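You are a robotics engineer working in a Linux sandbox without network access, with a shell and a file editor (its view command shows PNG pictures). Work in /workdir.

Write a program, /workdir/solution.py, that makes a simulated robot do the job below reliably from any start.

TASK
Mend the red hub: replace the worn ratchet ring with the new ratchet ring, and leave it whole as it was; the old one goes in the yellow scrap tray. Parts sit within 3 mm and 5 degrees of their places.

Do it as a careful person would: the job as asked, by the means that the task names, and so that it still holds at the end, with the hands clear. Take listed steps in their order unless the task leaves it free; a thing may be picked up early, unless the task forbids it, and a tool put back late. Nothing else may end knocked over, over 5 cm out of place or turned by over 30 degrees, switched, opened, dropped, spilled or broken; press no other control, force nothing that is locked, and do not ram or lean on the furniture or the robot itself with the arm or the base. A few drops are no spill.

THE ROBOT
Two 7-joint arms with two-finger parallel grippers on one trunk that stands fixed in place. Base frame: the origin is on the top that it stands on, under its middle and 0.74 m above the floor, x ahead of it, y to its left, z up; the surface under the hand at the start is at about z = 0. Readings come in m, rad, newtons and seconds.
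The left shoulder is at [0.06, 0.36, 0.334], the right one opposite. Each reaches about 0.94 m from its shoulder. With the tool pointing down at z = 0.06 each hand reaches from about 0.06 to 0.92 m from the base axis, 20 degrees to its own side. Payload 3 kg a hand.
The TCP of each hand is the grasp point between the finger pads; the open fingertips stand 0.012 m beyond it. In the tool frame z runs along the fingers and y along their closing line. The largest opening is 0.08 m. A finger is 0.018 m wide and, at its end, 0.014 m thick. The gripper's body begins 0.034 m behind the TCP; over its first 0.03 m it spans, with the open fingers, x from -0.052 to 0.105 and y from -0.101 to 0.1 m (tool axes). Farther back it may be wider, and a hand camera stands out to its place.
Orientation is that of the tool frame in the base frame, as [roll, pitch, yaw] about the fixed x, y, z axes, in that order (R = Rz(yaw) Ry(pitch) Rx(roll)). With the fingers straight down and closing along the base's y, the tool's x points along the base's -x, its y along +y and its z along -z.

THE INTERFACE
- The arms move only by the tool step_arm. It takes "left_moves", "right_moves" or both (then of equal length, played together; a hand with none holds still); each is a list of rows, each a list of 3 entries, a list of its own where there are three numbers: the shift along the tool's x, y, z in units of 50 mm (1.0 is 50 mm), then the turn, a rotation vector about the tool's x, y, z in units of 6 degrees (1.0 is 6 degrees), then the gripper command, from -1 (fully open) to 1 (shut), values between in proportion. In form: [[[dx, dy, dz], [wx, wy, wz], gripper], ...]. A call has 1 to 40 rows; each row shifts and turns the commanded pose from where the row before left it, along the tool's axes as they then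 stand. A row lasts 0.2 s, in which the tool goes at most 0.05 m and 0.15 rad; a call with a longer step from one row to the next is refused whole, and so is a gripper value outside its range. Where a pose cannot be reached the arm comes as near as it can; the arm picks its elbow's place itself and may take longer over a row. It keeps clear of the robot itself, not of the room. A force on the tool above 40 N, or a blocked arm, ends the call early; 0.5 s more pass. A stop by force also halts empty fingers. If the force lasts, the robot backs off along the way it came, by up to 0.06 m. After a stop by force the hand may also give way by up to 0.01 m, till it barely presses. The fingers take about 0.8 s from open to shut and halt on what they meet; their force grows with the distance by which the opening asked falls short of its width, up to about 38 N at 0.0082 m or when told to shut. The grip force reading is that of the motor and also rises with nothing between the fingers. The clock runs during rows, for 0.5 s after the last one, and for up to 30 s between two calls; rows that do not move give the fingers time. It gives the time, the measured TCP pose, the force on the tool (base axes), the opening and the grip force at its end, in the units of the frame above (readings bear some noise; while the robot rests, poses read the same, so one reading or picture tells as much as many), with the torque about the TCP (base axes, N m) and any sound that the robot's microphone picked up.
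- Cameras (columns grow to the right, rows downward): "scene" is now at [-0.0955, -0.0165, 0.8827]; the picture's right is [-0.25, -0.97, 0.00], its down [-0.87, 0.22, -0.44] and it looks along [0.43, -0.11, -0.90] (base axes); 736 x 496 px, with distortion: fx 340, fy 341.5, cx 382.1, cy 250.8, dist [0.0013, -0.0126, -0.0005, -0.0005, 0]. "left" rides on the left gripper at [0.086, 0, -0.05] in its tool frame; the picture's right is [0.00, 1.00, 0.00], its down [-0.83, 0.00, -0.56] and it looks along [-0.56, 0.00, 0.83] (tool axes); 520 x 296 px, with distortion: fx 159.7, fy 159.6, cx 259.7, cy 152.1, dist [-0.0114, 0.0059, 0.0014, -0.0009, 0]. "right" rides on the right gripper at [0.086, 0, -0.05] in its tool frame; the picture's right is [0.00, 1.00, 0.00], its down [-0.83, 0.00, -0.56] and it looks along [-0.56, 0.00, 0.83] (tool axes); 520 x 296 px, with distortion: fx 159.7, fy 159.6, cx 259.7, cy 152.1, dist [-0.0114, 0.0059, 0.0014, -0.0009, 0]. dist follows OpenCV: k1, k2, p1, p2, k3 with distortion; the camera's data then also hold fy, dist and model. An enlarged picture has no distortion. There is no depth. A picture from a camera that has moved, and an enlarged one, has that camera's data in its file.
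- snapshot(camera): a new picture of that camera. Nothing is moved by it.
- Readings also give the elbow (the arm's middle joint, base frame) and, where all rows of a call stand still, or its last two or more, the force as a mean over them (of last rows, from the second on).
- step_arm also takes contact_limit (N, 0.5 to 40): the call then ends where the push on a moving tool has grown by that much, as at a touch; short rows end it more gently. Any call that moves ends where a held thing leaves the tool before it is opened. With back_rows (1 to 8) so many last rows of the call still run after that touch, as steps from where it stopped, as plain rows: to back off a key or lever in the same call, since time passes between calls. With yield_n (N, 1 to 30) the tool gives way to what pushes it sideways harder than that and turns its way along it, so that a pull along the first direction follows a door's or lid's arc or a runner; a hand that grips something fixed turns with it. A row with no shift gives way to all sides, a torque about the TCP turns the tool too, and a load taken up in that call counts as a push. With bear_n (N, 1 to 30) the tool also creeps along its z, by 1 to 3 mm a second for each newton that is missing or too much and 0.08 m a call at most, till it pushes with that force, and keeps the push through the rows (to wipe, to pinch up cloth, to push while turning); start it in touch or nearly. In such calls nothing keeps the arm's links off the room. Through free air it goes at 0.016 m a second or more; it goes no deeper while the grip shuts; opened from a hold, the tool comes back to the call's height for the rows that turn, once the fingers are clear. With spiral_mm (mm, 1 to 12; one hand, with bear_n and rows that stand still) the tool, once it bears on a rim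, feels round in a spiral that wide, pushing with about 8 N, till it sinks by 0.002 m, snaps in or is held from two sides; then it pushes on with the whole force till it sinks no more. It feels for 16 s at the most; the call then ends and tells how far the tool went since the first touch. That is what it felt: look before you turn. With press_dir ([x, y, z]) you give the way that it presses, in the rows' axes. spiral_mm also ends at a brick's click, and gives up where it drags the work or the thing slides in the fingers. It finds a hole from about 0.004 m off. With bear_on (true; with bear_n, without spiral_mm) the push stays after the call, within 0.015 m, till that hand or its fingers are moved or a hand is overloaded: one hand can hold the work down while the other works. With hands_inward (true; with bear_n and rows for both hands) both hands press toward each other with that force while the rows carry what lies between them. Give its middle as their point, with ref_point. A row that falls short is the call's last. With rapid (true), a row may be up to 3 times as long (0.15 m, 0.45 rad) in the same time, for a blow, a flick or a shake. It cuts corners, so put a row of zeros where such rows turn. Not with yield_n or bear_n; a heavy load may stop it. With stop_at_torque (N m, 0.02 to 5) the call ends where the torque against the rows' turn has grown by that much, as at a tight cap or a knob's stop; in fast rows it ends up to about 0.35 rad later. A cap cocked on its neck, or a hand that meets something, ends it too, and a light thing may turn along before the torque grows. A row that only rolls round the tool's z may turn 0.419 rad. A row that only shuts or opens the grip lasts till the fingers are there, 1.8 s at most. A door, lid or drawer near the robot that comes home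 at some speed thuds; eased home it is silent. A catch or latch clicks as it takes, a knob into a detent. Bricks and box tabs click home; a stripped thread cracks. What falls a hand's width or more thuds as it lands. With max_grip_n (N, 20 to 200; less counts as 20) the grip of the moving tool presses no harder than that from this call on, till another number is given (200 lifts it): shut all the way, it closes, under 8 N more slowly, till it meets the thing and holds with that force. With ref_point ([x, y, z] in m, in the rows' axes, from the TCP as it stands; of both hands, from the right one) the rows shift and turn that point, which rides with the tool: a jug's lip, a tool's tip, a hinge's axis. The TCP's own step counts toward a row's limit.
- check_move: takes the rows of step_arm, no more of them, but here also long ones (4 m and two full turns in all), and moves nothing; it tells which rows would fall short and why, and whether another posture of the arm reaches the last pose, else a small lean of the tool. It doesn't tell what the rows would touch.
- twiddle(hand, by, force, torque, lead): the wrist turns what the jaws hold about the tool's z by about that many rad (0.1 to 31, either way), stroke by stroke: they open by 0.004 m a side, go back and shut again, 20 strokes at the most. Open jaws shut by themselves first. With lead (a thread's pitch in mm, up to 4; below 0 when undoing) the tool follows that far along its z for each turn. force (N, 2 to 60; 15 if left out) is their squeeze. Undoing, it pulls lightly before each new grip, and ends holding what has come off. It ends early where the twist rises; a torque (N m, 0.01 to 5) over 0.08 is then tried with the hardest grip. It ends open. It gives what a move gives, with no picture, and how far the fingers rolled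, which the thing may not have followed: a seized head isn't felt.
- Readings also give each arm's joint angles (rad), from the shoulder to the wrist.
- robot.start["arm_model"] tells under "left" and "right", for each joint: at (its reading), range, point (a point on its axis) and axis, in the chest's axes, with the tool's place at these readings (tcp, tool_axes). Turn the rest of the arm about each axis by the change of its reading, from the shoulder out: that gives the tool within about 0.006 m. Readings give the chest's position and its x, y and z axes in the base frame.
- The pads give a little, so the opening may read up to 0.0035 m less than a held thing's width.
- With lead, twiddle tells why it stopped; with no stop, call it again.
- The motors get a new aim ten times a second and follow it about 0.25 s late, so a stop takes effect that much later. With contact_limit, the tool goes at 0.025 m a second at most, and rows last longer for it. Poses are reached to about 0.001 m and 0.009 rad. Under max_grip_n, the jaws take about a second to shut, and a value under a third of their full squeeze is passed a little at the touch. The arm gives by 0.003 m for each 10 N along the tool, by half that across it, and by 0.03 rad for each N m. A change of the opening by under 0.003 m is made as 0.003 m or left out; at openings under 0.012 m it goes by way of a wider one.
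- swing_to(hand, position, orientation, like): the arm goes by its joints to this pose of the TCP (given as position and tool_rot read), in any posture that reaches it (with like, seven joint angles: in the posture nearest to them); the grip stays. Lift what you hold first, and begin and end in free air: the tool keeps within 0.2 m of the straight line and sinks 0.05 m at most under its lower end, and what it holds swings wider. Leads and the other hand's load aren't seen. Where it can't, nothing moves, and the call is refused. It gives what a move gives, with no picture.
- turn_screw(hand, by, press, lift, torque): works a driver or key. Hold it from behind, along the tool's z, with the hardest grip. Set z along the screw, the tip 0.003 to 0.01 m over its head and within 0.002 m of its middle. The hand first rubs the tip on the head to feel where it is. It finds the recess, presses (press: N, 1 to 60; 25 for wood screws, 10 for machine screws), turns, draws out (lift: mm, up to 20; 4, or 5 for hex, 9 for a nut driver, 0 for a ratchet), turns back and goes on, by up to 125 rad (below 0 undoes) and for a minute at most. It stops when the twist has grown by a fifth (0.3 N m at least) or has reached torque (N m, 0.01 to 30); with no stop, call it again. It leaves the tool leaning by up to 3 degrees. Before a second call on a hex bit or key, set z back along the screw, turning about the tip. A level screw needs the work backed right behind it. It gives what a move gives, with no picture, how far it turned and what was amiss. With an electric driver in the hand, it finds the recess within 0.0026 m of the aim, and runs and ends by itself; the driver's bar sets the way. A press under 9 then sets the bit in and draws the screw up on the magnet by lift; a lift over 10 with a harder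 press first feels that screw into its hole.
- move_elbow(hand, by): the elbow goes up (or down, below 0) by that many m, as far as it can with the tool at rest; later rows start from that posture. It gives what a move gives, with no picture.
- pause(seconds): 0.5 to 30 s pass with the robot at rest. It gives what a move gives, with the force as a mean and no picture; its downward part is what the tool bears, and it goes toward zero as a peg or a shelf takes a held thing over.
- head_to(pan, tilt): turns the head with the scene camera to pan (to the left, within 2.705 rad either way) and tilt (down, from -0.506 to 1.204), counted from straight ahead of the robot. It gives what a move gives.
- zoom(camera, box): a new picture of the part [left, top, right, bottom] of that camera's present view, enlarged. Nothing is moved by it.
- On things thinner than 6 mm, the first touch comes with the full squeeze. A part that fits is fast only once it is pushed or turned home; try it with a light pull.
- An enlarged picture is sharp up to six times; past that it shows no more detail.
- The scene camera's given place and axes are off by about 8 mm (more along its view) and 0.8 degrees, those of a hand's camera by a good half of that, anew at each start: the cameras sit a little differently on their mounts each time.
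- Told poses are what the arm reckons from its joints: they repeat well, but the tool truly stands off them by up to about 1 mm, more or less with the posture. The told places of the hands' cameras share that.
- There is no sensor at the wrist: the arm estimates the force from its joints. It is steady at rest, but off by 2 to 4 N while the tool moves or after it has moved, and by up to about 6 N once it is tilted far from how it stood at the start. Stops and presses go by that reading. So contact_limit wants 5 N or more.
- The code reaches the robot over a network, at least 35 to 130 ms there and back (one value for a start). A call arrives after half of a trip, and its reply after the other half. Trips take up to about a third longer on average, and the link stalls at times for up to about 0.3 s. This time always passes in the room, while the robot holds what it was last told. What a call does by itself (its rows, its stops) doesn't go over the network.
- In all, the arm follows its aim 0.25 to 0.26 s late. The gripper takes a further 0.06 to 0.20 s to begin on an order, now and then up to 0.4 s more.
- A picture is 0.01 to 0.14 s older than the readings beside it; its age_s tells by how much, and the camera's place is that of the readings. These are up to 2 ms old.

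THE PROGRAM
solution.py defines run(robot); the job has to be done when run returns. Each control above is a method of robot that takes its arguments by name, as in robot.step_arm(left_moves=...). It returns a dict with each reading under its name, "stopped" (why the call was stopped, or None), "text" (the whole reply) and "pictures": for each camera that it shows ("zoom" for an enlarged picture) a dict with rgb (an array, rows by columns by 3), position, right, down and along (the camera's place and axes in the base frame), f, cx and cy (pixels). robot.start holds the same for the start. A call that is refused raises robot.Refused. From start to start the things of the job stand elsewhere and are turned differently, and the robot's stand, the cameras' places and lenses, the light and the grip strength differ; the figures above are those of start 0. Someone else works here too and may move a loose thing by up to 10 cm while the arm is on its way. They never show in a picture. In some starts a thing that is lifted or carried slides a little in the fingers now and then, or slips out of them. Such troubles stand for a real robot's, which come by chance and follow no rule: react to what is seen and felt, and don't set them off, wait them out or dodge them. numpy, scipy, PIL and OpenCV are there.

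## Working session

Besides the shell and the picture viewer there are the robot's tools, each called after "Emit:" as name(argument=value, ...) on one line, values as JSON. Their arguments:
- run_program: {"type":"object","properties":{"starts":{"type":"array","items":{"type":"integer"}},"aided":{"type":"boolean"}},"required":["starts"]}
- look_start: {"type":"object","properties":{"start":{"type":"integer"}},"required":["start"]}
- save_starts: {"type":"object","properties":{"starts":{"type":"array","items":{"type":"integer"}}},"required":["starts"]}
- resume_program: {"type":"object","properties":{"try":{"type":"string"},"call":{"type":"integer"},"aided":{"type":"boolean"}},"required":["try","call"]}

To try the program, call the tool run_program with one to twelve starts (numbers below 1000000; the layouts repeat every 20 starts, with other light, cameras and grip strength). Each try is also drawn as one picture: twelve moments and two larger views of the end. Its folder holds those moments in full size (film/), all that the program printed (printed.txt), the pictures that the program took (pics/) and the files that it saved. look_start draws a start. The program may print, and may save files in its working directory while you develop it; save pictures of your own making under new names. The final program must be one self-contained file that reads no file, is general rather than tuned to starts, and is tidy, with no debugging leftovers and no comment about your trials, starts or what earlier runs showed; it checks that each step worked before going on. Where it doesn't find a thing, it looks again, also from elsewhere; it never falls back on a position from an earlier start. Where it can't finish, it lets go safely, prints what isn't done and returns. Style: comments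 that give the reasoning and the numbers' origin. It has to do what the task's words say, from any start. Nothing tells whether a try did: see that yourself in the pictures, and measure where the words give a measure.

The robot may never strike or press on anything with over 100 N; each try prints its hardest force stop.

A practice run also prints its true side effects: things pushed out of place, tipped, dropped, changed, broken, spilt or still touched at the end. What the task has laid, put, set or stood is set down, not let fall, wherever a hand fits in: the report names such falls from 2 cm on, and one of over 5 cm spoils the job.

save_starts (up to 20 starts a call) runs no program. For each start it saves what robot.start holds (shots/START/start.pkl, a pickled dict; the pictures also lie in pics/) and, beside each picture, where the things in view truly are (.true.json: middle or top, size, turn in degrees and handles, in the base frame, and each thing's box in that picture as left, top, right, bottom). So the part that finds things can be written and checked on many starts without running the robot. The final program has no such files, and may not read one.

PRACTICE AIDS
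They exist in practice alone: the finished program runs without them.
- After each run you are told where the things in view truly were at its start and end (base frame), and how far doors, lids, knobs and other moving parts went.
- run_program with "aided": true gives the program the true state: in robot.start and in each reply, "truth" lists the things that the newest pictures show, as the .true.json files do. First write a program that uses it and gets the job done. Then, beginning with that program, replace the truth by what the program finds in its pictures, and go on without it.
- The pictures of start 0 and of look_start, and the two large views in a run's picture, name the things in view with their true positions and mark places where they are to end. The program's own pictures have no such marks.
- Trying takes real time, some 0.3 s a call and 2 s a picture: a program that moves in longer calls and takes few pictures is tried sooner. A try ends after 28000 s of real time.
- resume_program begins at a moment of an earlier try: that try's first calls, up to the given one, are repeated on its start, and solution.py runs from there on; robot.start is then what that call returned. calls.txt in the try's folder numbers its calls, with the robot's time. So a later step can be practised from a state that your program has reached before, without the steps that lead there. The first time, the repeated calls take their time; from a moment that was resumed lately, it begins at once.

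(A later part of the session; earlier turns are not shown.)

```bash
                continue
            sweep = abs(ends[1] - ends[0]) * [0.8, 0.7, 0.4, 0.5, 0.25, 0.25, 0.12]   # lever arms
            if all(map(clear, np.linspace(*ends, int(sweep.sum() / 0.02) + 2))):
                break
        else:
            return False
        if z > arm.tool[2, 3] + MM:
            arm.rise(z - arm.tool[2, 3], 25 * MM)
        # In short swings, so that the arm keeps to the way that was checked.
        for joints in np.linspace(*ends, int(sweep.sum() / 0.4) + 2)[1:]:
            if not arm.swing(arm.forward(joints)[0], joints):
                return False
        if gap(arm.tool, goal)[0] > 5 * MM:
            if not arm.can_go(goal) or arm.step(arm.rows(goal, 25 * MM)):
                return False
        return gap(arm.tool, goal)[0] < 10 * MM

    def park(self):
        """High, and turned out to its own side, clear of the other arm and the cameras."""
        side = np.sign(self.arm.shoulder[1])
        place = self.arm.shoulder[:2] + 0.45 * np.array([np.cos(1.2), side * np.sin(1.2)])
        return self.travel(hand_down((*place, 0.48), side * 1.2))

    def use(self, arm):
        if arm is not self.arm:
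            if self.arm and not self.park():
                raise Stuck(f"the {self.arm.side} arm cannot get out of the way")
            self.arm = arm
        if not arm.pad_views:
            # Over the middle of the bench, with light things behind the black pads.
            for yaw in (0, -0.6, 0.6):
                above = hand_down((0.33, arm.shoulder[1] / 3, 0.42), yaw, 25 * DEG)
                if self.travel(above) and arm.find_mount():
                    return
            raise Stuck(f"the {arm.side} camera does not show its own fingers")

    def fitting(self, arm, tools, opening, heights, margins=(ROOMY, TIGHT)):
        """The numbers of those tool poses that the arm can take and has room for."""
        fingers, given = finger_points(opening), set()
        for margin in margins:
            room = Room(heights, *margin)
            for number, tool in enumerate(tools):
                if number in given or room.overlap(carry(tool, fingers), carry(tool, HAND)).any():
                    continue
                joints = arm.solve(tool)
                if (joints is not None and not room.overlap(hand=arm.link_points(joints)).any()
                        and arm.solve(shift(z=HOVER) @ tool) is not None):
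                    given.add(number)
                    yield number

    def heights_at_axle(self):
        """On the axle the fingers pass close by the hub, as the holds provide."""
        heights = self.heights()
        heights[away_from(self.bench.hub[:3, 3]) < 0.033] = 0.108
        return heights

    def hub_hand(self, z, yaw=0.0):
        return hand_down((*self.bench.hub[:2, 3], z), self.hub_yaw + yaw)

    # Finding things.

    def survey(self, around):
        """Look down on the bench from five sides of this place, and map it."""
        arm, views = self.arm, {}
        stations = [(-0.12, 0.13), (0.11, 0.13), (0, 0), (0.11, -0.13), (-0.12, -0.13)]
        for station, offset in enumerate(stations):
            # A tilt of 25 degrees makes the camera look nearly straight down.
            for yaw in SPINS[::3]:
                tool = hand_down((*(around + offset), 0.48), yaw, 25 * DEG) @ shift(-0.086, 0, 0.05)
                if arm.solve(tool) is not None and self.travel(tool):
                    # Four tiles, 1.2 mm to the pixel, of the view that the fingers leave free.
                    for tile in itertools.product((0.32, 0.68), (0.19, 0.55)):
                        views[arm.side, station, yaw, tile] = arm.zoom(arm.size * tile, 2.6)
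                    break
        if not views:
            raise Stuck("the arm cannot get over the bench")
        if arm.grey is None:
            arm.grey = bench_grey(views.values())
            for view in views.values():
                view.grey = arm.grey
        return views

    def hub_sightings(self):
        """Places where the head's camera sees something like the hub, best first."""
        width, height = self.robot.start["pictures"]["scene"]["rgb"].shape[1::-1]
        for pan in (0, -0.5, 0.5):
            self.robot.head_to(pan=pan, tilt=1.15)
            box = [0.2 * width, 0.15 * height, 0.8 * width, 0.75 * height]
            picture = self.robot.zoom(camera="scene", box=box)["pictures"]["zoom"]
            view = View(picture, camera_pose(picture))
            view.grey = bench_grey([view])
            dbg('scene', [(p, hub_likeness([view])[cell_of(p)]) for p in peaks(hub_likeness([view]), 0.08, 0.1)])  #D
            yield from itertools.islice(peaks(hub_likeness([view]), 0.08, 0.15), 2)

    def find_hub(self):
        """Roughly with the head's camera, better from above, and finely close up."""
        for place in self.hub_sightings():
            # An arm works best about half a metre from its shoulder.
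            self.arms.sort(key=lambda arm: abs(norm(place - arm.shoulder[:2]) - 0.5))
            self.use(self.arms[0])
            self.first_survey = self.survey(place)
            views = list(self.first_survey.values())
            likeness = hub_likeness(views) * (away_from(place) < 0.06)
            dbg('survey hub', likeness.max(), PLACES[np.unravel_index(likeness.argmax(), CELLS)])  #D
            if likeness.max() < 0.4:
                continue
            self.surveyed_around = place
            self.bench.hub = shift(*next(peaks(likeness, 0.08, 0)))
            self.bench.survey(views)
            tools = [self.hub_hand(AXLE_TOP - PALM, yaw) for yaw in SPINS]
            for number in self.fitting(self.arm, tools, OPEN, self.heights_at_axle()):
                self.hub_yaw = SPINS[number]
                break
            if self.measure_whole_hub():
                for part in (self.cap, self.body, self.spring, self.worn):
                    part.pose = self.seat(part)
                return
        raise Stuck("no red hub was found")

    def seat(self, part):
        return self.bench.hub @ shift(z=part.seat) @ turn(z=self.hub_yaw)

    def look_at_hub(self, yaw=0.0):
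        if not self.travel(self.hub_hand(ABOVE_HUB, yaw)):
            return None
        outline = np.vstack([ring_of(29 * MM, 0.105), ring_of(15 * MM, 0.18)])
        return self.arm.look_at(carry(self.bench.hub, outline), 10 * MM)

    def measure_whole_hub(self):
        """Fit the hub as seen from three sides. That also shows the camera's tilt,
        which the short pads alone leave uncertain by some 0.4 degrees."""
        arm = self.arm
        shape = Shape(HUB.sections[0] / MM,
                      *[(p.shape.sections[0] + [0, p.seat]) / MM for p in (self.body, self.cap)])
        views = [view for view in map(self.look_at_hub, (0.9, -0.9, 0)) if view]
        if not views:
            return False
        moves = grid(span(12 * MM, MM), span(12 * MM, MM), [0])
        hub, _ = seek(shape, views, [self.bench.hub], moves, [MM, MM, MM, 1e-4], blur=MM)
        edges = [edges_seen(shape, hub, view, None) for view in views]

        def model(numbers):
            mount, pose = arm.told_mount @ nudge(numbers[:6]), shift(*numbers[6:]) @ hub
            return arm.pad_model(mount) + [(view, inv(view.tool @ mount) @ pose, *e)
                                           for view, e in zip(views, edges)]

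        error = inv(arm.told_mount) @ arm.mount
        numbers = fit(model, np.r_[error[:3, 3], rotvec(error), 0, 0, 0],
                      MOUNT_SPREAD + [2 * MM] * 3, reaches=(4, 3, 3, 2, 2), prior=np.zeros(9))
        agreement = np.mean([view.agreement(*rest) for view, *rest in model(numbers)[2:]])
        dbg('whole hub', agreement, hub[:3, 3] + numbers[6:], numbers[:6] * 1000, rotvec(error) * 1000)  #D
        if agreement < 0.3:
            return False
        arm.mount = arm.told_mount @ nudge(numbers[:6])
        self.bench.hub = shift(*hub[:3, 3] + numbers[6:])
        for view in [*self.first_survey.values(), *views]:
            view.camera = view.tool @ arm.mount
        self.bench.survey(list(self.first_survey.values()))
        for view in views:
            self.bench.refine(view)
        return True

    def measure_axle(self):
        """The bare axle shows its place best, and from the very posture that threads it."""
        self.use(self.arms[0])
        view = self.look_at_hub()
        if view:
            moves = grid(span(2 * MM, 0.5 * MM), span(2 * MM, 0.5 * MM), [0])
            hub, agreement = seek(HUB, [view], [self.bench.hub], moves, [MM, MM, 0.3 * MM, 1e-4])
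            dbg('axle', agreement, hub[:3, 3], (hub - self.bench.hub)[:3, 3] * 1000)  #D
            if agreement > 0.4:
                self.bench.hub = shift(*hub[:3, 3])
                return
        raise Stuck("the axle is not bare")

    def check(self, part, pose, within=10 * MM):
        """Look whether the part is about at this pose on the bench; note how it truly is."""
        view = self.arm.look_at(carry(pose, part.corners()), within + 15 * MM)
        moves = grid(span(within, MM), span(within, MM), [0])
        found, agreement = seek(part.shape, [view], [pose], moves, [MM, MM, 0.2 * MM, 0.3 * DEG],
                                self.bench.hub, blur=0.7 * MM)
        part.pose = found if shows(part, found, agreement, [view]) else None
        return part.pose is not None

    def check_axle(self, part):
        """Look whether the part is on the axle, and whether it sits home there."""
        views = [self.look_at_hub()]
        seat = self.seat(part)
        if not views[0]:
            raise Stuck("the arm cannot get over the hub")
        moves = grid(span(1.5 * MM, 0.5 * MM), span(1.5 * MM, 0.5 * MM), span(MM, MM))
        costs = [0.03 * norm(moves, axis=1) / MM]
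        pose, agreement = seek(part.shape, views, [seat], moves, [0.5 * MM] * 3 + [DEG],
                               self.bench.hub, costs)
        off = (pose - seat)[:3, 3]
        dbg('   seat', part.name, off * 1000)  #D
        if (shows(part, pose, agreement, views) and norm(off[:2]) < 2.5 * MM
                and abs(off[2]) < 1.5 * MM and lean(pose) < 3.5 * DEG):
            part.pose, part.where = shift(*off[:2]) @ seat, "hub"
            return True
        # Not home. It may hang anywhere up the axle, also askew: that takes two views.
        views += [view for view in [self.look_at_hub(1.2) or self.look_at_hub(-1.2)] if view]
        askew = [turn(*np.array([np.cos(a), np.sin(a)]) * tip * DEG)
                 for tip in (12, 25) for a in np.arange(8) * np.pi / 4]
        guesses = [shift(z=z - part.seat) @ seat @ part.middle @ tipped @ inv(part.middle)
                   for z in np.arange(part.seat + 4 * MM, AXLE_TOP + 5 * MM, 10 * MM)
                   for tipped in [np.eye(4), *askew]]
        moves = grid(span(3 * MM, 1.5 * MM), span(3 * MM, 1.5 * MM), span(5 * MM, MM))
        pose, agreement = seek(part.shape, views, guesses, moves, [MM] * 3 + [3 * DEG],
                               self.bench.hub, blur=0.7 * MM, tries=6)
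        found = shows(part, pose, agreement, views)
        part.pose, part.where = (pose, "axle") if found else (None, "bench")
        return found

    def inspect(self, part, place):
        """Look at this place from two sides, and see whether the part lies there, and how."""
        views = []
        for arm in sorted(self.arms, key=lambda arm: arm is not self.arm):
            for z in (0.08, 0.14, 0.22, 0.32):
                # Back from the place, so that it shows 35 degrees off the vertical.
                back = min(0.7 * (z + 0.05) - 0.086, 0.07)
                tools = [shift(*place) @ turn(z=yaw) @ hand_down((-back, 0, z)) for yaw in SPINS]
                for number in self.fitting(arm, tools, OPEN, self.heights(), [ROOMY]):
                    tool = tools[number]
                    if any(gap(tool, view.tool)[1] < 70 * DEG for view in views):
                        continue
                    if self.hidden(np.r_[place, 0.01], carry(tool @ arm.mount, [0, 0, 0])):
                        continue
                    self.use(arm)
                    if self.travel(tool):
                        arm.open_to(OPEN)
                        views.append(arm.look_at(shift(*place, part.height / 2)[None, :3, 3], 0.055))
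                        self.bench.refine(views[-1])
                    if len(views) == 2:
                        return self.identify(part, place, views)
        return bool(views) and self.identify(part, place, views)

    def hidden(self, point, eye):
        """Whether the hub stands in the line of sight from eye to this point."""
        way = carry(inv(self.bench.hub), np.linspace(point, eye, 40)[3:])
        return ((norm(way[:, :2], axis=1) < 0.04) & (way[:, 2] < 0.18)).any()

    def identify(self, part, place, views):
        moves = grid(span(18 * MM, 2 * MM), span(18 * MM, 2 * MM), [0, TRAY_FLOOR, PLATE_TOP])
        pose, agreement = seek(part.shape, views, resting_poses(part, place), moves,
                               [2 * MM] * 3 + [5 * DEG], blur=1.2 * MM, tries=12)
        if not shows(part, pose, agreement, views):
            return False
        if lean(pose) < 6 * DEG:
            pose = levelled(pose)
            if abs(pose[2, 3]) < 2 * MM:
                pose[2, 3] = 0
        part.pose, part.where = pose, "bench"
        self.bench.forget((pose @ part.middle)[:3, 3], part.shape.radius + 8 * MM)
        return True

    def likely_places(self, part, views):
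        """Where the survey shows the part's colour; for a part of the hub, only where
        the bench has changed since the first survey, as much else is grey or black."""
        images = []
        for key, view in views.items():
            image, before = coloured(view, part.colour), self.first_survey.get(key)
            if before and before is not view:
                image = image * changed(view, before)
            images.append(image)
        seen = mean_of(list(views.values()), images, part.height / 2)
        patch = disc(part.shape.radius / CELL)
        seen = cv2.filter2D(seen, -1, patch / patch.sum())
        if views is self.first_survey and self.bench.tray:
            seen[self.bench.tray.depth(PLACES) > -0.02] = 0
        for other in self.parts:
            if other.pose is not None and other.where in ("bench", "tray"):
                seen[away_from(other.pose[:3, 3]) < 0.02] *= 0.2
        dbg('likely', part.name, [(p, seen[cell_of(p)]) for p in itertools.islice(peaks(seen, 0.04, 0.02), 6)])  #D
        return itertools.islice(peaks(seen, 0.04, 0.04), 6)

    def resurvey(self):
        views = self.survey(self.surveyed_around)
        self.bench.survey(list(views.values()))
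        for part in self.parts:
            if part.pose is not None and part.where == "bench":
                self.bench.forget(part.pose[:3, 3], part.shape.radius + 8 * MM)
        return views

    def search(self, part):
        print(f"looking for the {part.name}")
        self.use(self.arms[0])
        if part.where in ("axle", "hub") and self.check_axle(part):
            return
        views = self.resurvey()
        if not any(self.inspect(part, place) for place in self.likely_places(part, views)):
            raise Trouble(f"the {part.name} was not found")
EOF
cat > src/i_job2.py <<'EOF'

    # Taking and putting.

    def approaches(self, part, tools, arms, heights):
        """Bring one of the arms over one of these grips after another, the roomiest
        first, and give that grip. Where the map leaves no room at all it may only be
        too cautious, so the likeliest grips are then tried from higher up, by feel."""
        opening = part.width + SLACK
        for arm in arms:
            for number in itertools.islice(self.fitting(arm, tools, opening, heights), 5):
                self.use(arm)
                hover = max(HOVER, ABOVE_HUB - tools[number][2, 3]) if on_axle(part) else HOVER
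                if self.travel(shift(z=hover) @ tools[number]) and arm.can_go(tools[number]):
                    yield number
        room, chances = Room(heights, *TIGHT), []
        for arm, (number, tool) in itertools.product(arms, enumerate(tools)):
            joints = arm.solve(tool)
            if joints is not None:
                hand = np.vstack([carry(tool, HAND), arm.link_points(joints)])
                fingers = room.overlap(carry(tool, finger_points(opening)))
                overlap = room.overlap(hand=hand)
                chances.append((10 * np.mean(fingers > 0) + 100 * overlap.mean(),
                                max(overlap.max(), fingers.max()), number, arm))
        for _, depth, number, arm in sorted(chances, key=lambda chance: chance[0])[:4]:
            self.use(arm)
            if self.travel(shift(z=HOVER + depth) @ tools[number]) and arm.can_go(tools[number]):
                yield number

    def take(self, part, arms):
        """Grip the part and lift it clear. Returns the hand's tilt at which a fallen
        part will stand, or None if it stood already."""
        if on_axle(part):
            self.use(self.arms[0])
            if not self.check_axle(part):
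                raise Trouble(f"the {part.name} is not on the hub")
            arms, heights = self.arms[:1], self.heights_at_axle()
        else:
            heights = self.heights(without=part)
        if on_axle(part) or lean(part.pose) < STANDING:
            tools = end_grips(part, part.pose)
            tilts = [None] * len(tools)
        else:
            tools, tilts = map(list, zip(*turning_grips(part) or [(None, None)]))
        grips = [inv(part.pose) @ tool for tool in tools if tool is not None]

        for number in self.approaches(part, tools[:len(grips)], arms, heights):
            arm = self.arm
            arm.open_to(part.width + SLACK)
            if not on_axle(part):
                if arm.lower(tools[number][2, 3] + HOVER) > 3 * MM:
                    arm.rise(HOVER)
                    continue
                if not self.check(part, part.pose):
                    raise Trouble(f"the {part.name} is no longer where it was")
            tool = self.off_the_axle(part.pose @ grips[number])
            arm.settle(shift(z=arm.tool[2, 3] - tool[2, 3]) @ tool)
            if arm.lower(tool[2, 3]) < 2 * MM:
                break
            arm.rise(HOVER)
        else:
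            raise Stuck(f"the {part.name} lies where no hand can grip it")

        arm.open_to(0)
        # The pads give, so the opening reads up to 3.5 mm under the width.
        if not -4.5 * MM < arm.opening - part.width < (2 * MM if tilts[number] is None else 6 * MM):
            self.let_go(part)
            raise Trouble(f"the fingers missed the {part.name}")
        part.in_hand = inv(arm.tool) @ part.pose
        part.in_hand[1, 3] -= (part.in_hand @ part.middle)[1, 3]    # the jaws have centred it
        way = AXLE_TOP + 15 * MM - part.pose[2, 3] if on_axle(part) else 20 * MM
        part.pose, part.where = None, "hand"
        # The cap takes up to 25 N, for which the arm stretches by 8 mm: so slowly at first.
        if arm.rise(14 * MM, 2 * MM) or arm.rise(way - 8 * MM):
            raise Trouble(f"the {part.name} does not come free")
        return tilts[number]

    def off_the_axle(self, tool):
        """Raised, if the gripper's body would otherwise come down on the axle's top."""
        if norm((tool - self.bench.hub)[:2, 3]) > 0.02:
            return tool
        return shift(z=max(0, self.bench.hub[2, 3] + AXLE_TOP - PALM + MM - tool[2, 3])) @ tool

    def let_go(self, part):
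        """Open, and draw the hand straight up and off the part."""
        self.arm.open_to(max(self.arm.opening, part.width) + SLACK)
        part.where = "axle" if self.over_axle() else "bench"
        part.pose = None
        self.arm.rise(HOVER, 8 * MM)

    def over_axle(self):
        return norm((self.arm.tool - self.bench.hub)[:2, 3]) < 0.03

    def measure_in_hand(self, part):
        """See how the part sits in the fingers now; it may have slid or tipped."""
        arm = self.arm
        pose = arm.tool @ part.in_hand
        if arm.opening > part.width - 6 * MM:
            view = arm.look_at(carry(pose, part.corners()), 9 * MM)
            slides = grid(span(8 * MM, 0.5 * MM), span(0.5 * MM, 0.5 * MM), span(13 * MM, 0.5 * MM))
            tips = span(24 * DEG, 4 * DEG)
            middle = shift(*(part.in_hand @ part.middle)[:3, 3])
            guesses = [arm.tool @ middle @ turn(y=tip) @ inv(middle) @ part.in_hand for tip in tips]
            # Depth shows only faintly in one view, so no change is assumed without cause.
            costs = [0.006 * abs(slides[:, 0]) / MM + 0.002 * abs(slides[:, 2]) / MM
                     + 0.003 * abs(tip) / DEG for tip in tips]
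            pose, agreement = seek(part.shape, [view], guesses, slides @ arm.tool[:3, :3].T,
                                   [0.7 * MM] * 3 + [DEG], costs=costs, blur=0.2 * MM)
            dbg('   in hand', (inv(arm.tool) @ pose - part.in_hand)[:3, 3] * 1000, rotvec(inv(arm.tool) @ pose @ inv(part.in_hand)) / DEG)  #D
            if shows(part, pose, agreement, [view]):
                part.in_hand = inv(arm.tool) @ pose
                return True
            return False
        raise Trouble(f"the {part.name} is no longer in the fingers")

    def spots(self):
        """Bare places on the bench, the best first: roomy, and about 13 cm from the hub."""
        room = cv2.distanceTransform((self.heights() == 0).astype(np.uint8), cv2.DIST_L2, 5) * CELL
        merit = 1 + 3 * np.minimum(room, 0.055) - 0.6 * abs(away_from(self.bench.hub[:3, 3]) - 0.13)
        return list(itertools.islice(peaks(merit * (room > 0.03), 0.03, 0), 30))

    def set_down(self, part, places, level, tilt=None, then=None):
        """Set the held part down at the best of these places, on a surface this high:
        upright, or with the hand at the given tilt. then is an arm that must reach it there.
        False if this arm can do it at none of them."""
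        arm = self.arm
        yaw = np.arctan2(-arm.tool[0, 1], arm.tool[1, 1])

        def tool_for(place, spin):
            tool = hand_down((0, 0, 0), yaw + spin, tilt or 0)
            pose = tool @ part.in_hand
            if tilt is None:
                pose = levelled(pose)
            pose = shift(*place - (pose @ part.middle)[:2, 3]) @ pose
            return part.rested(pose, level) @ inv(part.in_hand)

        heights, opening = self.heights(), part.width + SLACK
        if then:
            places = [place for place in places if next(
                self.fitting(then, end_grips(part, shift(*place)), opening, heights), -1) >= 0]
        choices = list(itertools.product(places, SPINS[::2] if tilt is None else SPINS))
        tools = [tool_for(*choice) for choice in choices]
        for number in itertools.islice(self.fitting(arm, tools, opening, heights), 8):
            place = choices[number][0]
            if not (self.travel(shift(z=HOVER) @ tools[number]) and arm.can_go(tools[number])):
                continue
            if not self.still_free(part, place, level):
                self.resurvey()
                raise Trouble("something has moved where the part was to go")
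            self.measure_in_hand(part)
            tool = tool_for(*choices[number])
            arm.settle(shift(z=arm.tool[2, 3] - tool[2, 3]) @ tool)
            # Aimed 3 mm too deep, so that it is the touch that ends the way.
            left = arm.lower(tool[2, 3] - 3 * MM)
            if left > 12 * MM:
                arm.rise(HOVER)
                continue
            pose = arm.tool @ part.in_hand
            arm.rise(0.7 * MM)
            self.let_go(part)
            if lean(pose) < part.topples:
                pose = levelled(pose)
            self.check(part, part.rested(pose, level), 10 * MM if tilt is None else 20 * MM)
            return True
        return False

    def still_free(self, part, place, level):
        """Someone else works here too, so a place is looked at just before it is used."""
        patch = np.vstack([ring_of(radius * MM, level) for radius in (6, 12, 18, 24)]) + [*place, 0]
        view = self.arm.look_at(patch, 20 * MM)
        pixels = view.project(patch)
        load = view.project(carry(self.arm.tool @ part.in_hand, part.corners()))
        pixels = pixels[pixels[:, 1] < load[:, 1].min() - 10]
        wanted = coloured(view, "gold") if level else plain(view).astype(np.float32)
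        dbg('   free', len(pixels), sample(wanted, pixels[None]).mean() if len(pixels) else -1)  #D
        return not len(pixels) or sample(wanted, pixels[None]).mean() > 0.9

    def tray_places(self):
        """Places well inside the tray, as it stands now, the middle first."""
        if self.bench.tray is None:
            self.resurvey()
        if self.bench.tray is None:
            raise Stuck("no yellow tray was found")
        depth = self.bench.tray.depth(PLACES)
        return list(peaks(depth, 0.01, 0.032))

    def thread(self, part):
        """Lower the held part over the axle to its seat, and let go of it there."""
        arm = self.arm

        def tool_for(z):
            pose = self.hub_hand(0) @ part.in_hand
            pose = shift(*(self.bench.hub - pose)[:3, 3] + [0, 0, z]) @ levelled(pose)
            return pose @ inv(part.in_hand)

        if not self.travel(tool_for(AXLE_TOP + 28 * MM)):
            raise Stuck("the arm cannot get over the hub")
        for attempt in range(3):
            self.measure_in_hand(part)
            arm.settle(tool_for(AXLE_TOP + 28 * MM))
            arm.lower(tool_for(AXLE_TOP + 4 * MM)[2, 3])
            arm.settle(tool_for(AXLE_TOP + 4 * MM))
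            home = self.off_the_axle(tool_for(part.seat - MM))
            left = arm.lower(home[2, 3])
            dbg('   thread', part.name, left * 1000)  #D
            if (arm.tool @ part.in_hand)[2, 3] < AXLE_TOP - 4 * MM:
                break
            arm.rise(28 * MM)       # it stands on the axle's top: measure again
        else:
            raise Trouble(f"the {part.name} does not go over the axle")
        if part is self.cap:
            self.press(home[2, 3])
        self.let_go(part)
        self.check_axle(part)

    def press(self, z):
        """Push down till the cap snaps home, which takes up to about 25 N. The arm gives
        by 0.3 mm for each newton, so a step of 1 mm adds some 3 N."""
        arm = self.arm
        arm.heard, pushed = "", 0.0
        while "snap" not in arm.heard and arm.reading("force")[2] < 32 and pushed < 25 * MM:
            arm.rise(-1.5 * MM, 0.75 * MM)
            pushed += 1.5 * MM
        arm.rise(max(arm.reading("force")[2], 0) * 0.3 * MM, 2 * MM)
        return "snap" in arm.heard

    # The order of the work.

    def advance(self, part, goal):
        """Do the next thing that brings this part nearer to its goal."""
        main, other = self.arms
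        if part.where != "hand":
            if part.pose is None:
                return self.search(part)
            # The arm that takes it should be one that can also deliver it.
            arms = [other, main] if goal == "tray" and part.relayed else [main, other]
            part.tilt = self.take(part, arms)
        arm = self.arm
        if part.tilt is not None:
            done = self.set_down(part, self.spots(), 0, part.tilt)
        elif goal == "hub" and arm is main:
            return self.thread(part)
        elif goal == "tray" and self.set_down(part, self.tray_places(), TRAY_FLOOR):
            if part.pose is not None and self.bench.tray.depth(part.pose[:3, 3]) > 15 * MM:
                part.where = "tray"
            return
        else:
            # Out of this arm's reach, it is passed to the other one by way of the bench.
            then = None if goal == "bench" and arm is main else other if arm is main else main
            part.relayed = then is other
            done = self.set_down(part, self.spots(), 0, then=then)
        if not done:
            raise Stuck(f"there is no place for the {part.name}")

    def bring(self, part, goal):
        for _ in range(12):
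            if part.where == goal and part.pose is not None:
                return
            try:
                self.advance(part, goal)
            except Trouble as trouble:
                print(trouble)
                if part.where == "hand" and self.arm.opening < part.width - 6 * MM:
                    self.robot.pause(seconds=3)     # it may still be rolling
                    self.let_go(part)
                    part.where = "axle"             # the first place to look
        raise Stuck(f"the {part.name} did not get to the {goal}")

    def mend(self):
        for self.arm in self.arms + self.arms[:1]:
            self.park()
        self.arm = None
        self.find_hub()
        places = self.likely_places(self.new, self.first_survey)
        if not any(self.inspect(self.new, place) for place in places):
            self.search(self.new)
        for part in (self.cap, self.body, self.spring):
            self.bring(part, "bench")
        self.bring(self.worn, "tray")
        self.measure_axle()
        for part in (self.new, self.spring, self.body, self.cap):
            self.bring(part, "hub")


def on_axle(part):
    return part.where in ("hub", "axle")


def changed(view, before):
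    """1 where a picture differs from an earlier one taken from about the same pose."""
    height, width = view.rgb.shape[:2]
    pixels = grid(np.arange(height), np.arange(width))[:, ::-1].reshape(height, width, 2)
    pixels = before.project(view.on_level(pixels, 0))
    earlier = sample(before.smooth, pixels)
    # Against the range of each pixel's neighbours, as edges never match exactly.
    over = np.maximum(view.smooth - cv2.dilate(earlier, disc(1)), cv2.erode(earlier, disc(1)) - view.smooth)
    return (over.max(2) / 0.04 - 0.4).clip(0, 1) * before.holds(pixels, 3)


def run(robot):
    job = Job(robot)
    try:
        job.mend()
        print("The hub is mended, and the worn ring lies in the scrap tray.")
    except (Stuck, Trouble) as reason:
        print(f"Not done: {reason}.")
    job.park()
EOF
python3 - <<'EOF'
p='/workdir/src/d_parts.py';s=open(p).read()
s=s.replace('''        self.in_hand = None             # its pose in the tool's frame
''','''        self.in_hand = None             # its pose in the tool's frame
        self.tilt = None                # the hand's tilt that stands it up, if it had fallen
        self.relayed = False            # it was left on the bench for the other arm
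''').replace("width, height, seat, hold, topples, any_side=False):","width, height, wall, seat, hold, topples,\n                 any_side=False):").replace('''        self.seat = seat''','''        self.wall = np.array(wall) * MM     # between these heights it has that width
        self.seat = seat''')
s=s.replace("22, 16, 160","22, 16, (0, 10), 160").replace("35, 40, 120","35, 40, (16, 34), 120").replace("26, 7, 129","26, 7, (0, 7), 129").replace("30, 9, 120","30, 9, (0, 9), 120")
open(p,'w').write(s)
EOF
python3 dev/build.py
```

```text
1559 lines
```

Emit:
run_program(starts=[1,6])

```text
start 1: the program crashed; ended at 99 s after 97 calls; force stops 0; side effects: none; picture: runs/011_start1/film.png
truly, at the start (base frame, m): new ratchet ring middle [0.362, -0.123, 0.005], turned 10.0 degrees; black freehub body middle [0.26, -0.215, 0.14], turned -90.0 degrees; axle end cap middle [0.26, -0.215, 0.168], turned -90.0 degrees; scrap top [0.37, -0.36, 0.004], turned -90.0 degrees; seventeen-tooth sprocket middle [0.281, -0.485, 0.046], turned 180.0 degrees; twenty-one-tooth sprocket middle [0.282, -0.525, 0.054], turned 180.0 degrees; hub service leaflet middle [0.564, -0.238, 0.133], turned -98.0 degrees; sprocket cluster middle [0.28, -0.606, 0.072], turned 90.0 degrees; yellow scrap tray middle [0.37, -0.36, 0.015], turned -90.0 degrees; fifteen-tooth sprocket middle [0.28, -0.564, 0.042], turned -90.0 degrees; bike computer middle [0.44, 0.04, 0.009], turned -90.0 degrees; sprocket holder middle [0.28, -0.565, 0.019], turned -90.0 degrees; nineteen-tooth sprocket middle [0.282, -0.645, 0.05], turned 180.0 degrees; short silver riser middle [0.33, 0.04, 0.005], turned -90.0 degrees
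truly, at the end (base frame, m): new ratchet ring middle [0.362, -0.123, 0.005], turned 10.0 degrees; black freehub body middle [0.26, -0.215, 0.14], turned -90.0 degrees; axle end cap middle [0.26, -0.215, 0.168], turned -90.0 degrees; scrap top [0.37, -0.36, 0.004], turned -90.0 degrees; sprocket cluster middle [0.28, -0.606, 0.072], turned 90.0 degrees; nineteen-tooth sprocket middle [0.282, -0.645, 0.05], turned 180.0 degrees; twenty-one-tooth sprocket middle [0.282, -0.525, 0.054], turned 180.0 degrees; fifteen-tooth sprocket middle [0.28, -0.564, 0.042], turned -90.0 degrees; seventeen-tooth sprocket middle [0.281, -0.485, 0.046], turned 180.0 degrees; sprocket holder middle [0.28, -0.565, 0.019], turned -90.0 degrees; yellow scrap tray middle [0.37, -0.36, 0.015], turned -90.0 degrees
Traceback (most recent call last):
  File "solution.py", line 1557, in run
    try: _run(r)
         ~~~~^^^
  File "solution.py", line 1525, in run
    job.mend()
    ~~~~~~~~^^
  File "solution.py", line 1497, in mend
    if not any(self.inspect(self.new, place) for place in places):
           ~~~^^^^^^^^^^^^^^^^^^^^^^^^^^^^^^^^^^^^^^^^^^^^^^^^^^^
  File "solution.py", line 1497, in <genexpr>
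    if not any(self.inspect(self.new, place) for place in places):
               ~~~~~~~~~~~~^^^^^^^^^^^^^^^^^
  File "solution.py", line 1164, in inspect
    self.bench.refine(views[-1])
    ~~~~~~~~~~~~~~~~~^^^^^^^^^^^
  File "solution.py", line 759, in refine
    self.carve(view, bare(view, self.free[0]))
                     ~~~~^^^^^^^^^^^^^^^^^^^^
  File "solution.py", line 689, in bare
    tint = (view.smooth ** 2 + 0.01) / view.grey
           ~~~~~~~~~~~~~~~~~~~~~~~~~~^~~~~~~~~~~
TypeError: unsupported operand type(s) for /: 'float' and 'NoneType'

start 6: the program crashed; ended at 383 s after 292 calls; force stops 0; side effects: none; picture: runs/011_start6/film.png
truly, at the start (base frame, m): new ratchet ring middle [0.161, -0.097, 0.005], turned -36.0 degrees; black freehub body middle [0.31, -0.215, 0.14], turned -90.0 degrees; axle end cap middle [0.31, -0.215, 0.168], turned -90.0 degrees; scrap top [0.42, -0.36, 0.004], turned -90.0 degrees; seventeen-tooth sprocket middle [0.331, -0.485, 0.046], turned 180.0 degrees; twenty-one-tooth sprocket middle [0.332, -0.525, 0.054], turned 180.0 degrees; sprocket cluster middle [0.33, -0.606, 0.072], turned 90.0 degrees; fifteen-tooth sprocket middle [0.33, -0.564, 0.042], turned -90.0 degrees; nineteen-tooth sprocket middle [0.332, -0.645, 0.05], turned 180.0 degrees; sprocket holder middle [0.33, -0.565, 0.019], turned -90.0 degrees; yellow scrap tray middle [0.42, -0.36, 0.015], turned -90.0 degrees; bike computer middle [0.49, 0.04, 0.009], turned -90.0 degrees
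truly, at the end (base frame, m): new ratchet ring middle [0.161, -0.097, 0.005], turned -36.0 degrees; ratchet spring middle [0.189, -0.168, 0.004], turned -54.0 degrees; axle end cap middle [0.352, -0.092, 0.008], turned 120.0 degrees; worn ratchet ring middle [0.247, -0.094, 0.005], turned 70.0 degrees; scrap top [0.42, -0.36, 0.004], turned -90.0 degrees; tall red riser middle [0.26, 0.04, 0.01], turned -90.0 degrees; short silver riser middle [0.38, 0.04, 0.005], turned -90.0 degrees; white arm cup middle [0.265, 0.127, 0.01], turned -90.0 degrees; grey arm pad middle [0.39, 0.127, 0.011], turned -90.0 degrees; bike computer middle [0.49, 0.04, 0.009], turned -90.0 degrees; yellow scrap tray middle [0.42, -0.36, 0.015], turned -90.0 degrees; bar extension middle [0.364, 0.215, 0.042], turned -90.0 degrees; thumb nut middle [0.225, 0.295, 0.006], turned -90.0 degrees; seventeen-tooth sprocket middle [0.331, -0.485, 0.046], turned 180.0 degrees; hub service leaflet middle [0.623, -0.261, 0.133], turned -86.0 degrees; twenty-one-tooth sprocket middle [0.332, -0.525, 0.054], turned 180.0 degrees
something has moved where the part was to go
the fingers missed the spring
looking for the spring
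Traceback (most recent call last):
  File "solution.py", line 1557, in run
    try: _run(r)
         ~~~~^^^
  File "solution.py", line 1525, in run
    job.mend()
    ~~~~~~~~^^
  File "solution.py", line 1501, in mend
    self.bring(self.worn, "tray")
    ~~~~~~~~~~^^^^^^^^^^^^^^^^^^^
  File "solution.py", line 1482, in bring
    self.advance(part, goal)
    ~~~~~~~~~~~~^^^^^^^^^^^^
  File "solution.py", line 1459, in advance
    part.tilt = self.take(part, arms)
                ~~~~~~~~~^^^^^^^^^^^^
  File "solution.py", line 1276, in take
    if not self.check(part, part.pose):
           ~~~~~~~~~~^^^^^^^^^^^^^^^^^
  File "solution.py", line 1113, in check
    part.pose = found if shows(part, found, agreement, [view]) else None
                         ~~~~~^^^^^^^^^^^^^^^^^^^^^^^^^^^^^^^^
  File "solution.py", line 382, in shows
    shares.append(sample(coloured(view, part.colour), view.project(skin)[None]).mean())
                         ~~~~~~~~^^^^^^^^^^^^^^^^^^^
  File "solution.py", line 323, in coloured
    red, green, blue = np.moveaxis((view.smooth ** 2 + 0.01) / view.grey, 2, 0)
                                   ~~~~~~~~~~~~~~~~~~~~~~~~~~^~~~~~~~~~~
TypeError: unsupported operand type(s) for /: 'float' and 'NoneType'
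```

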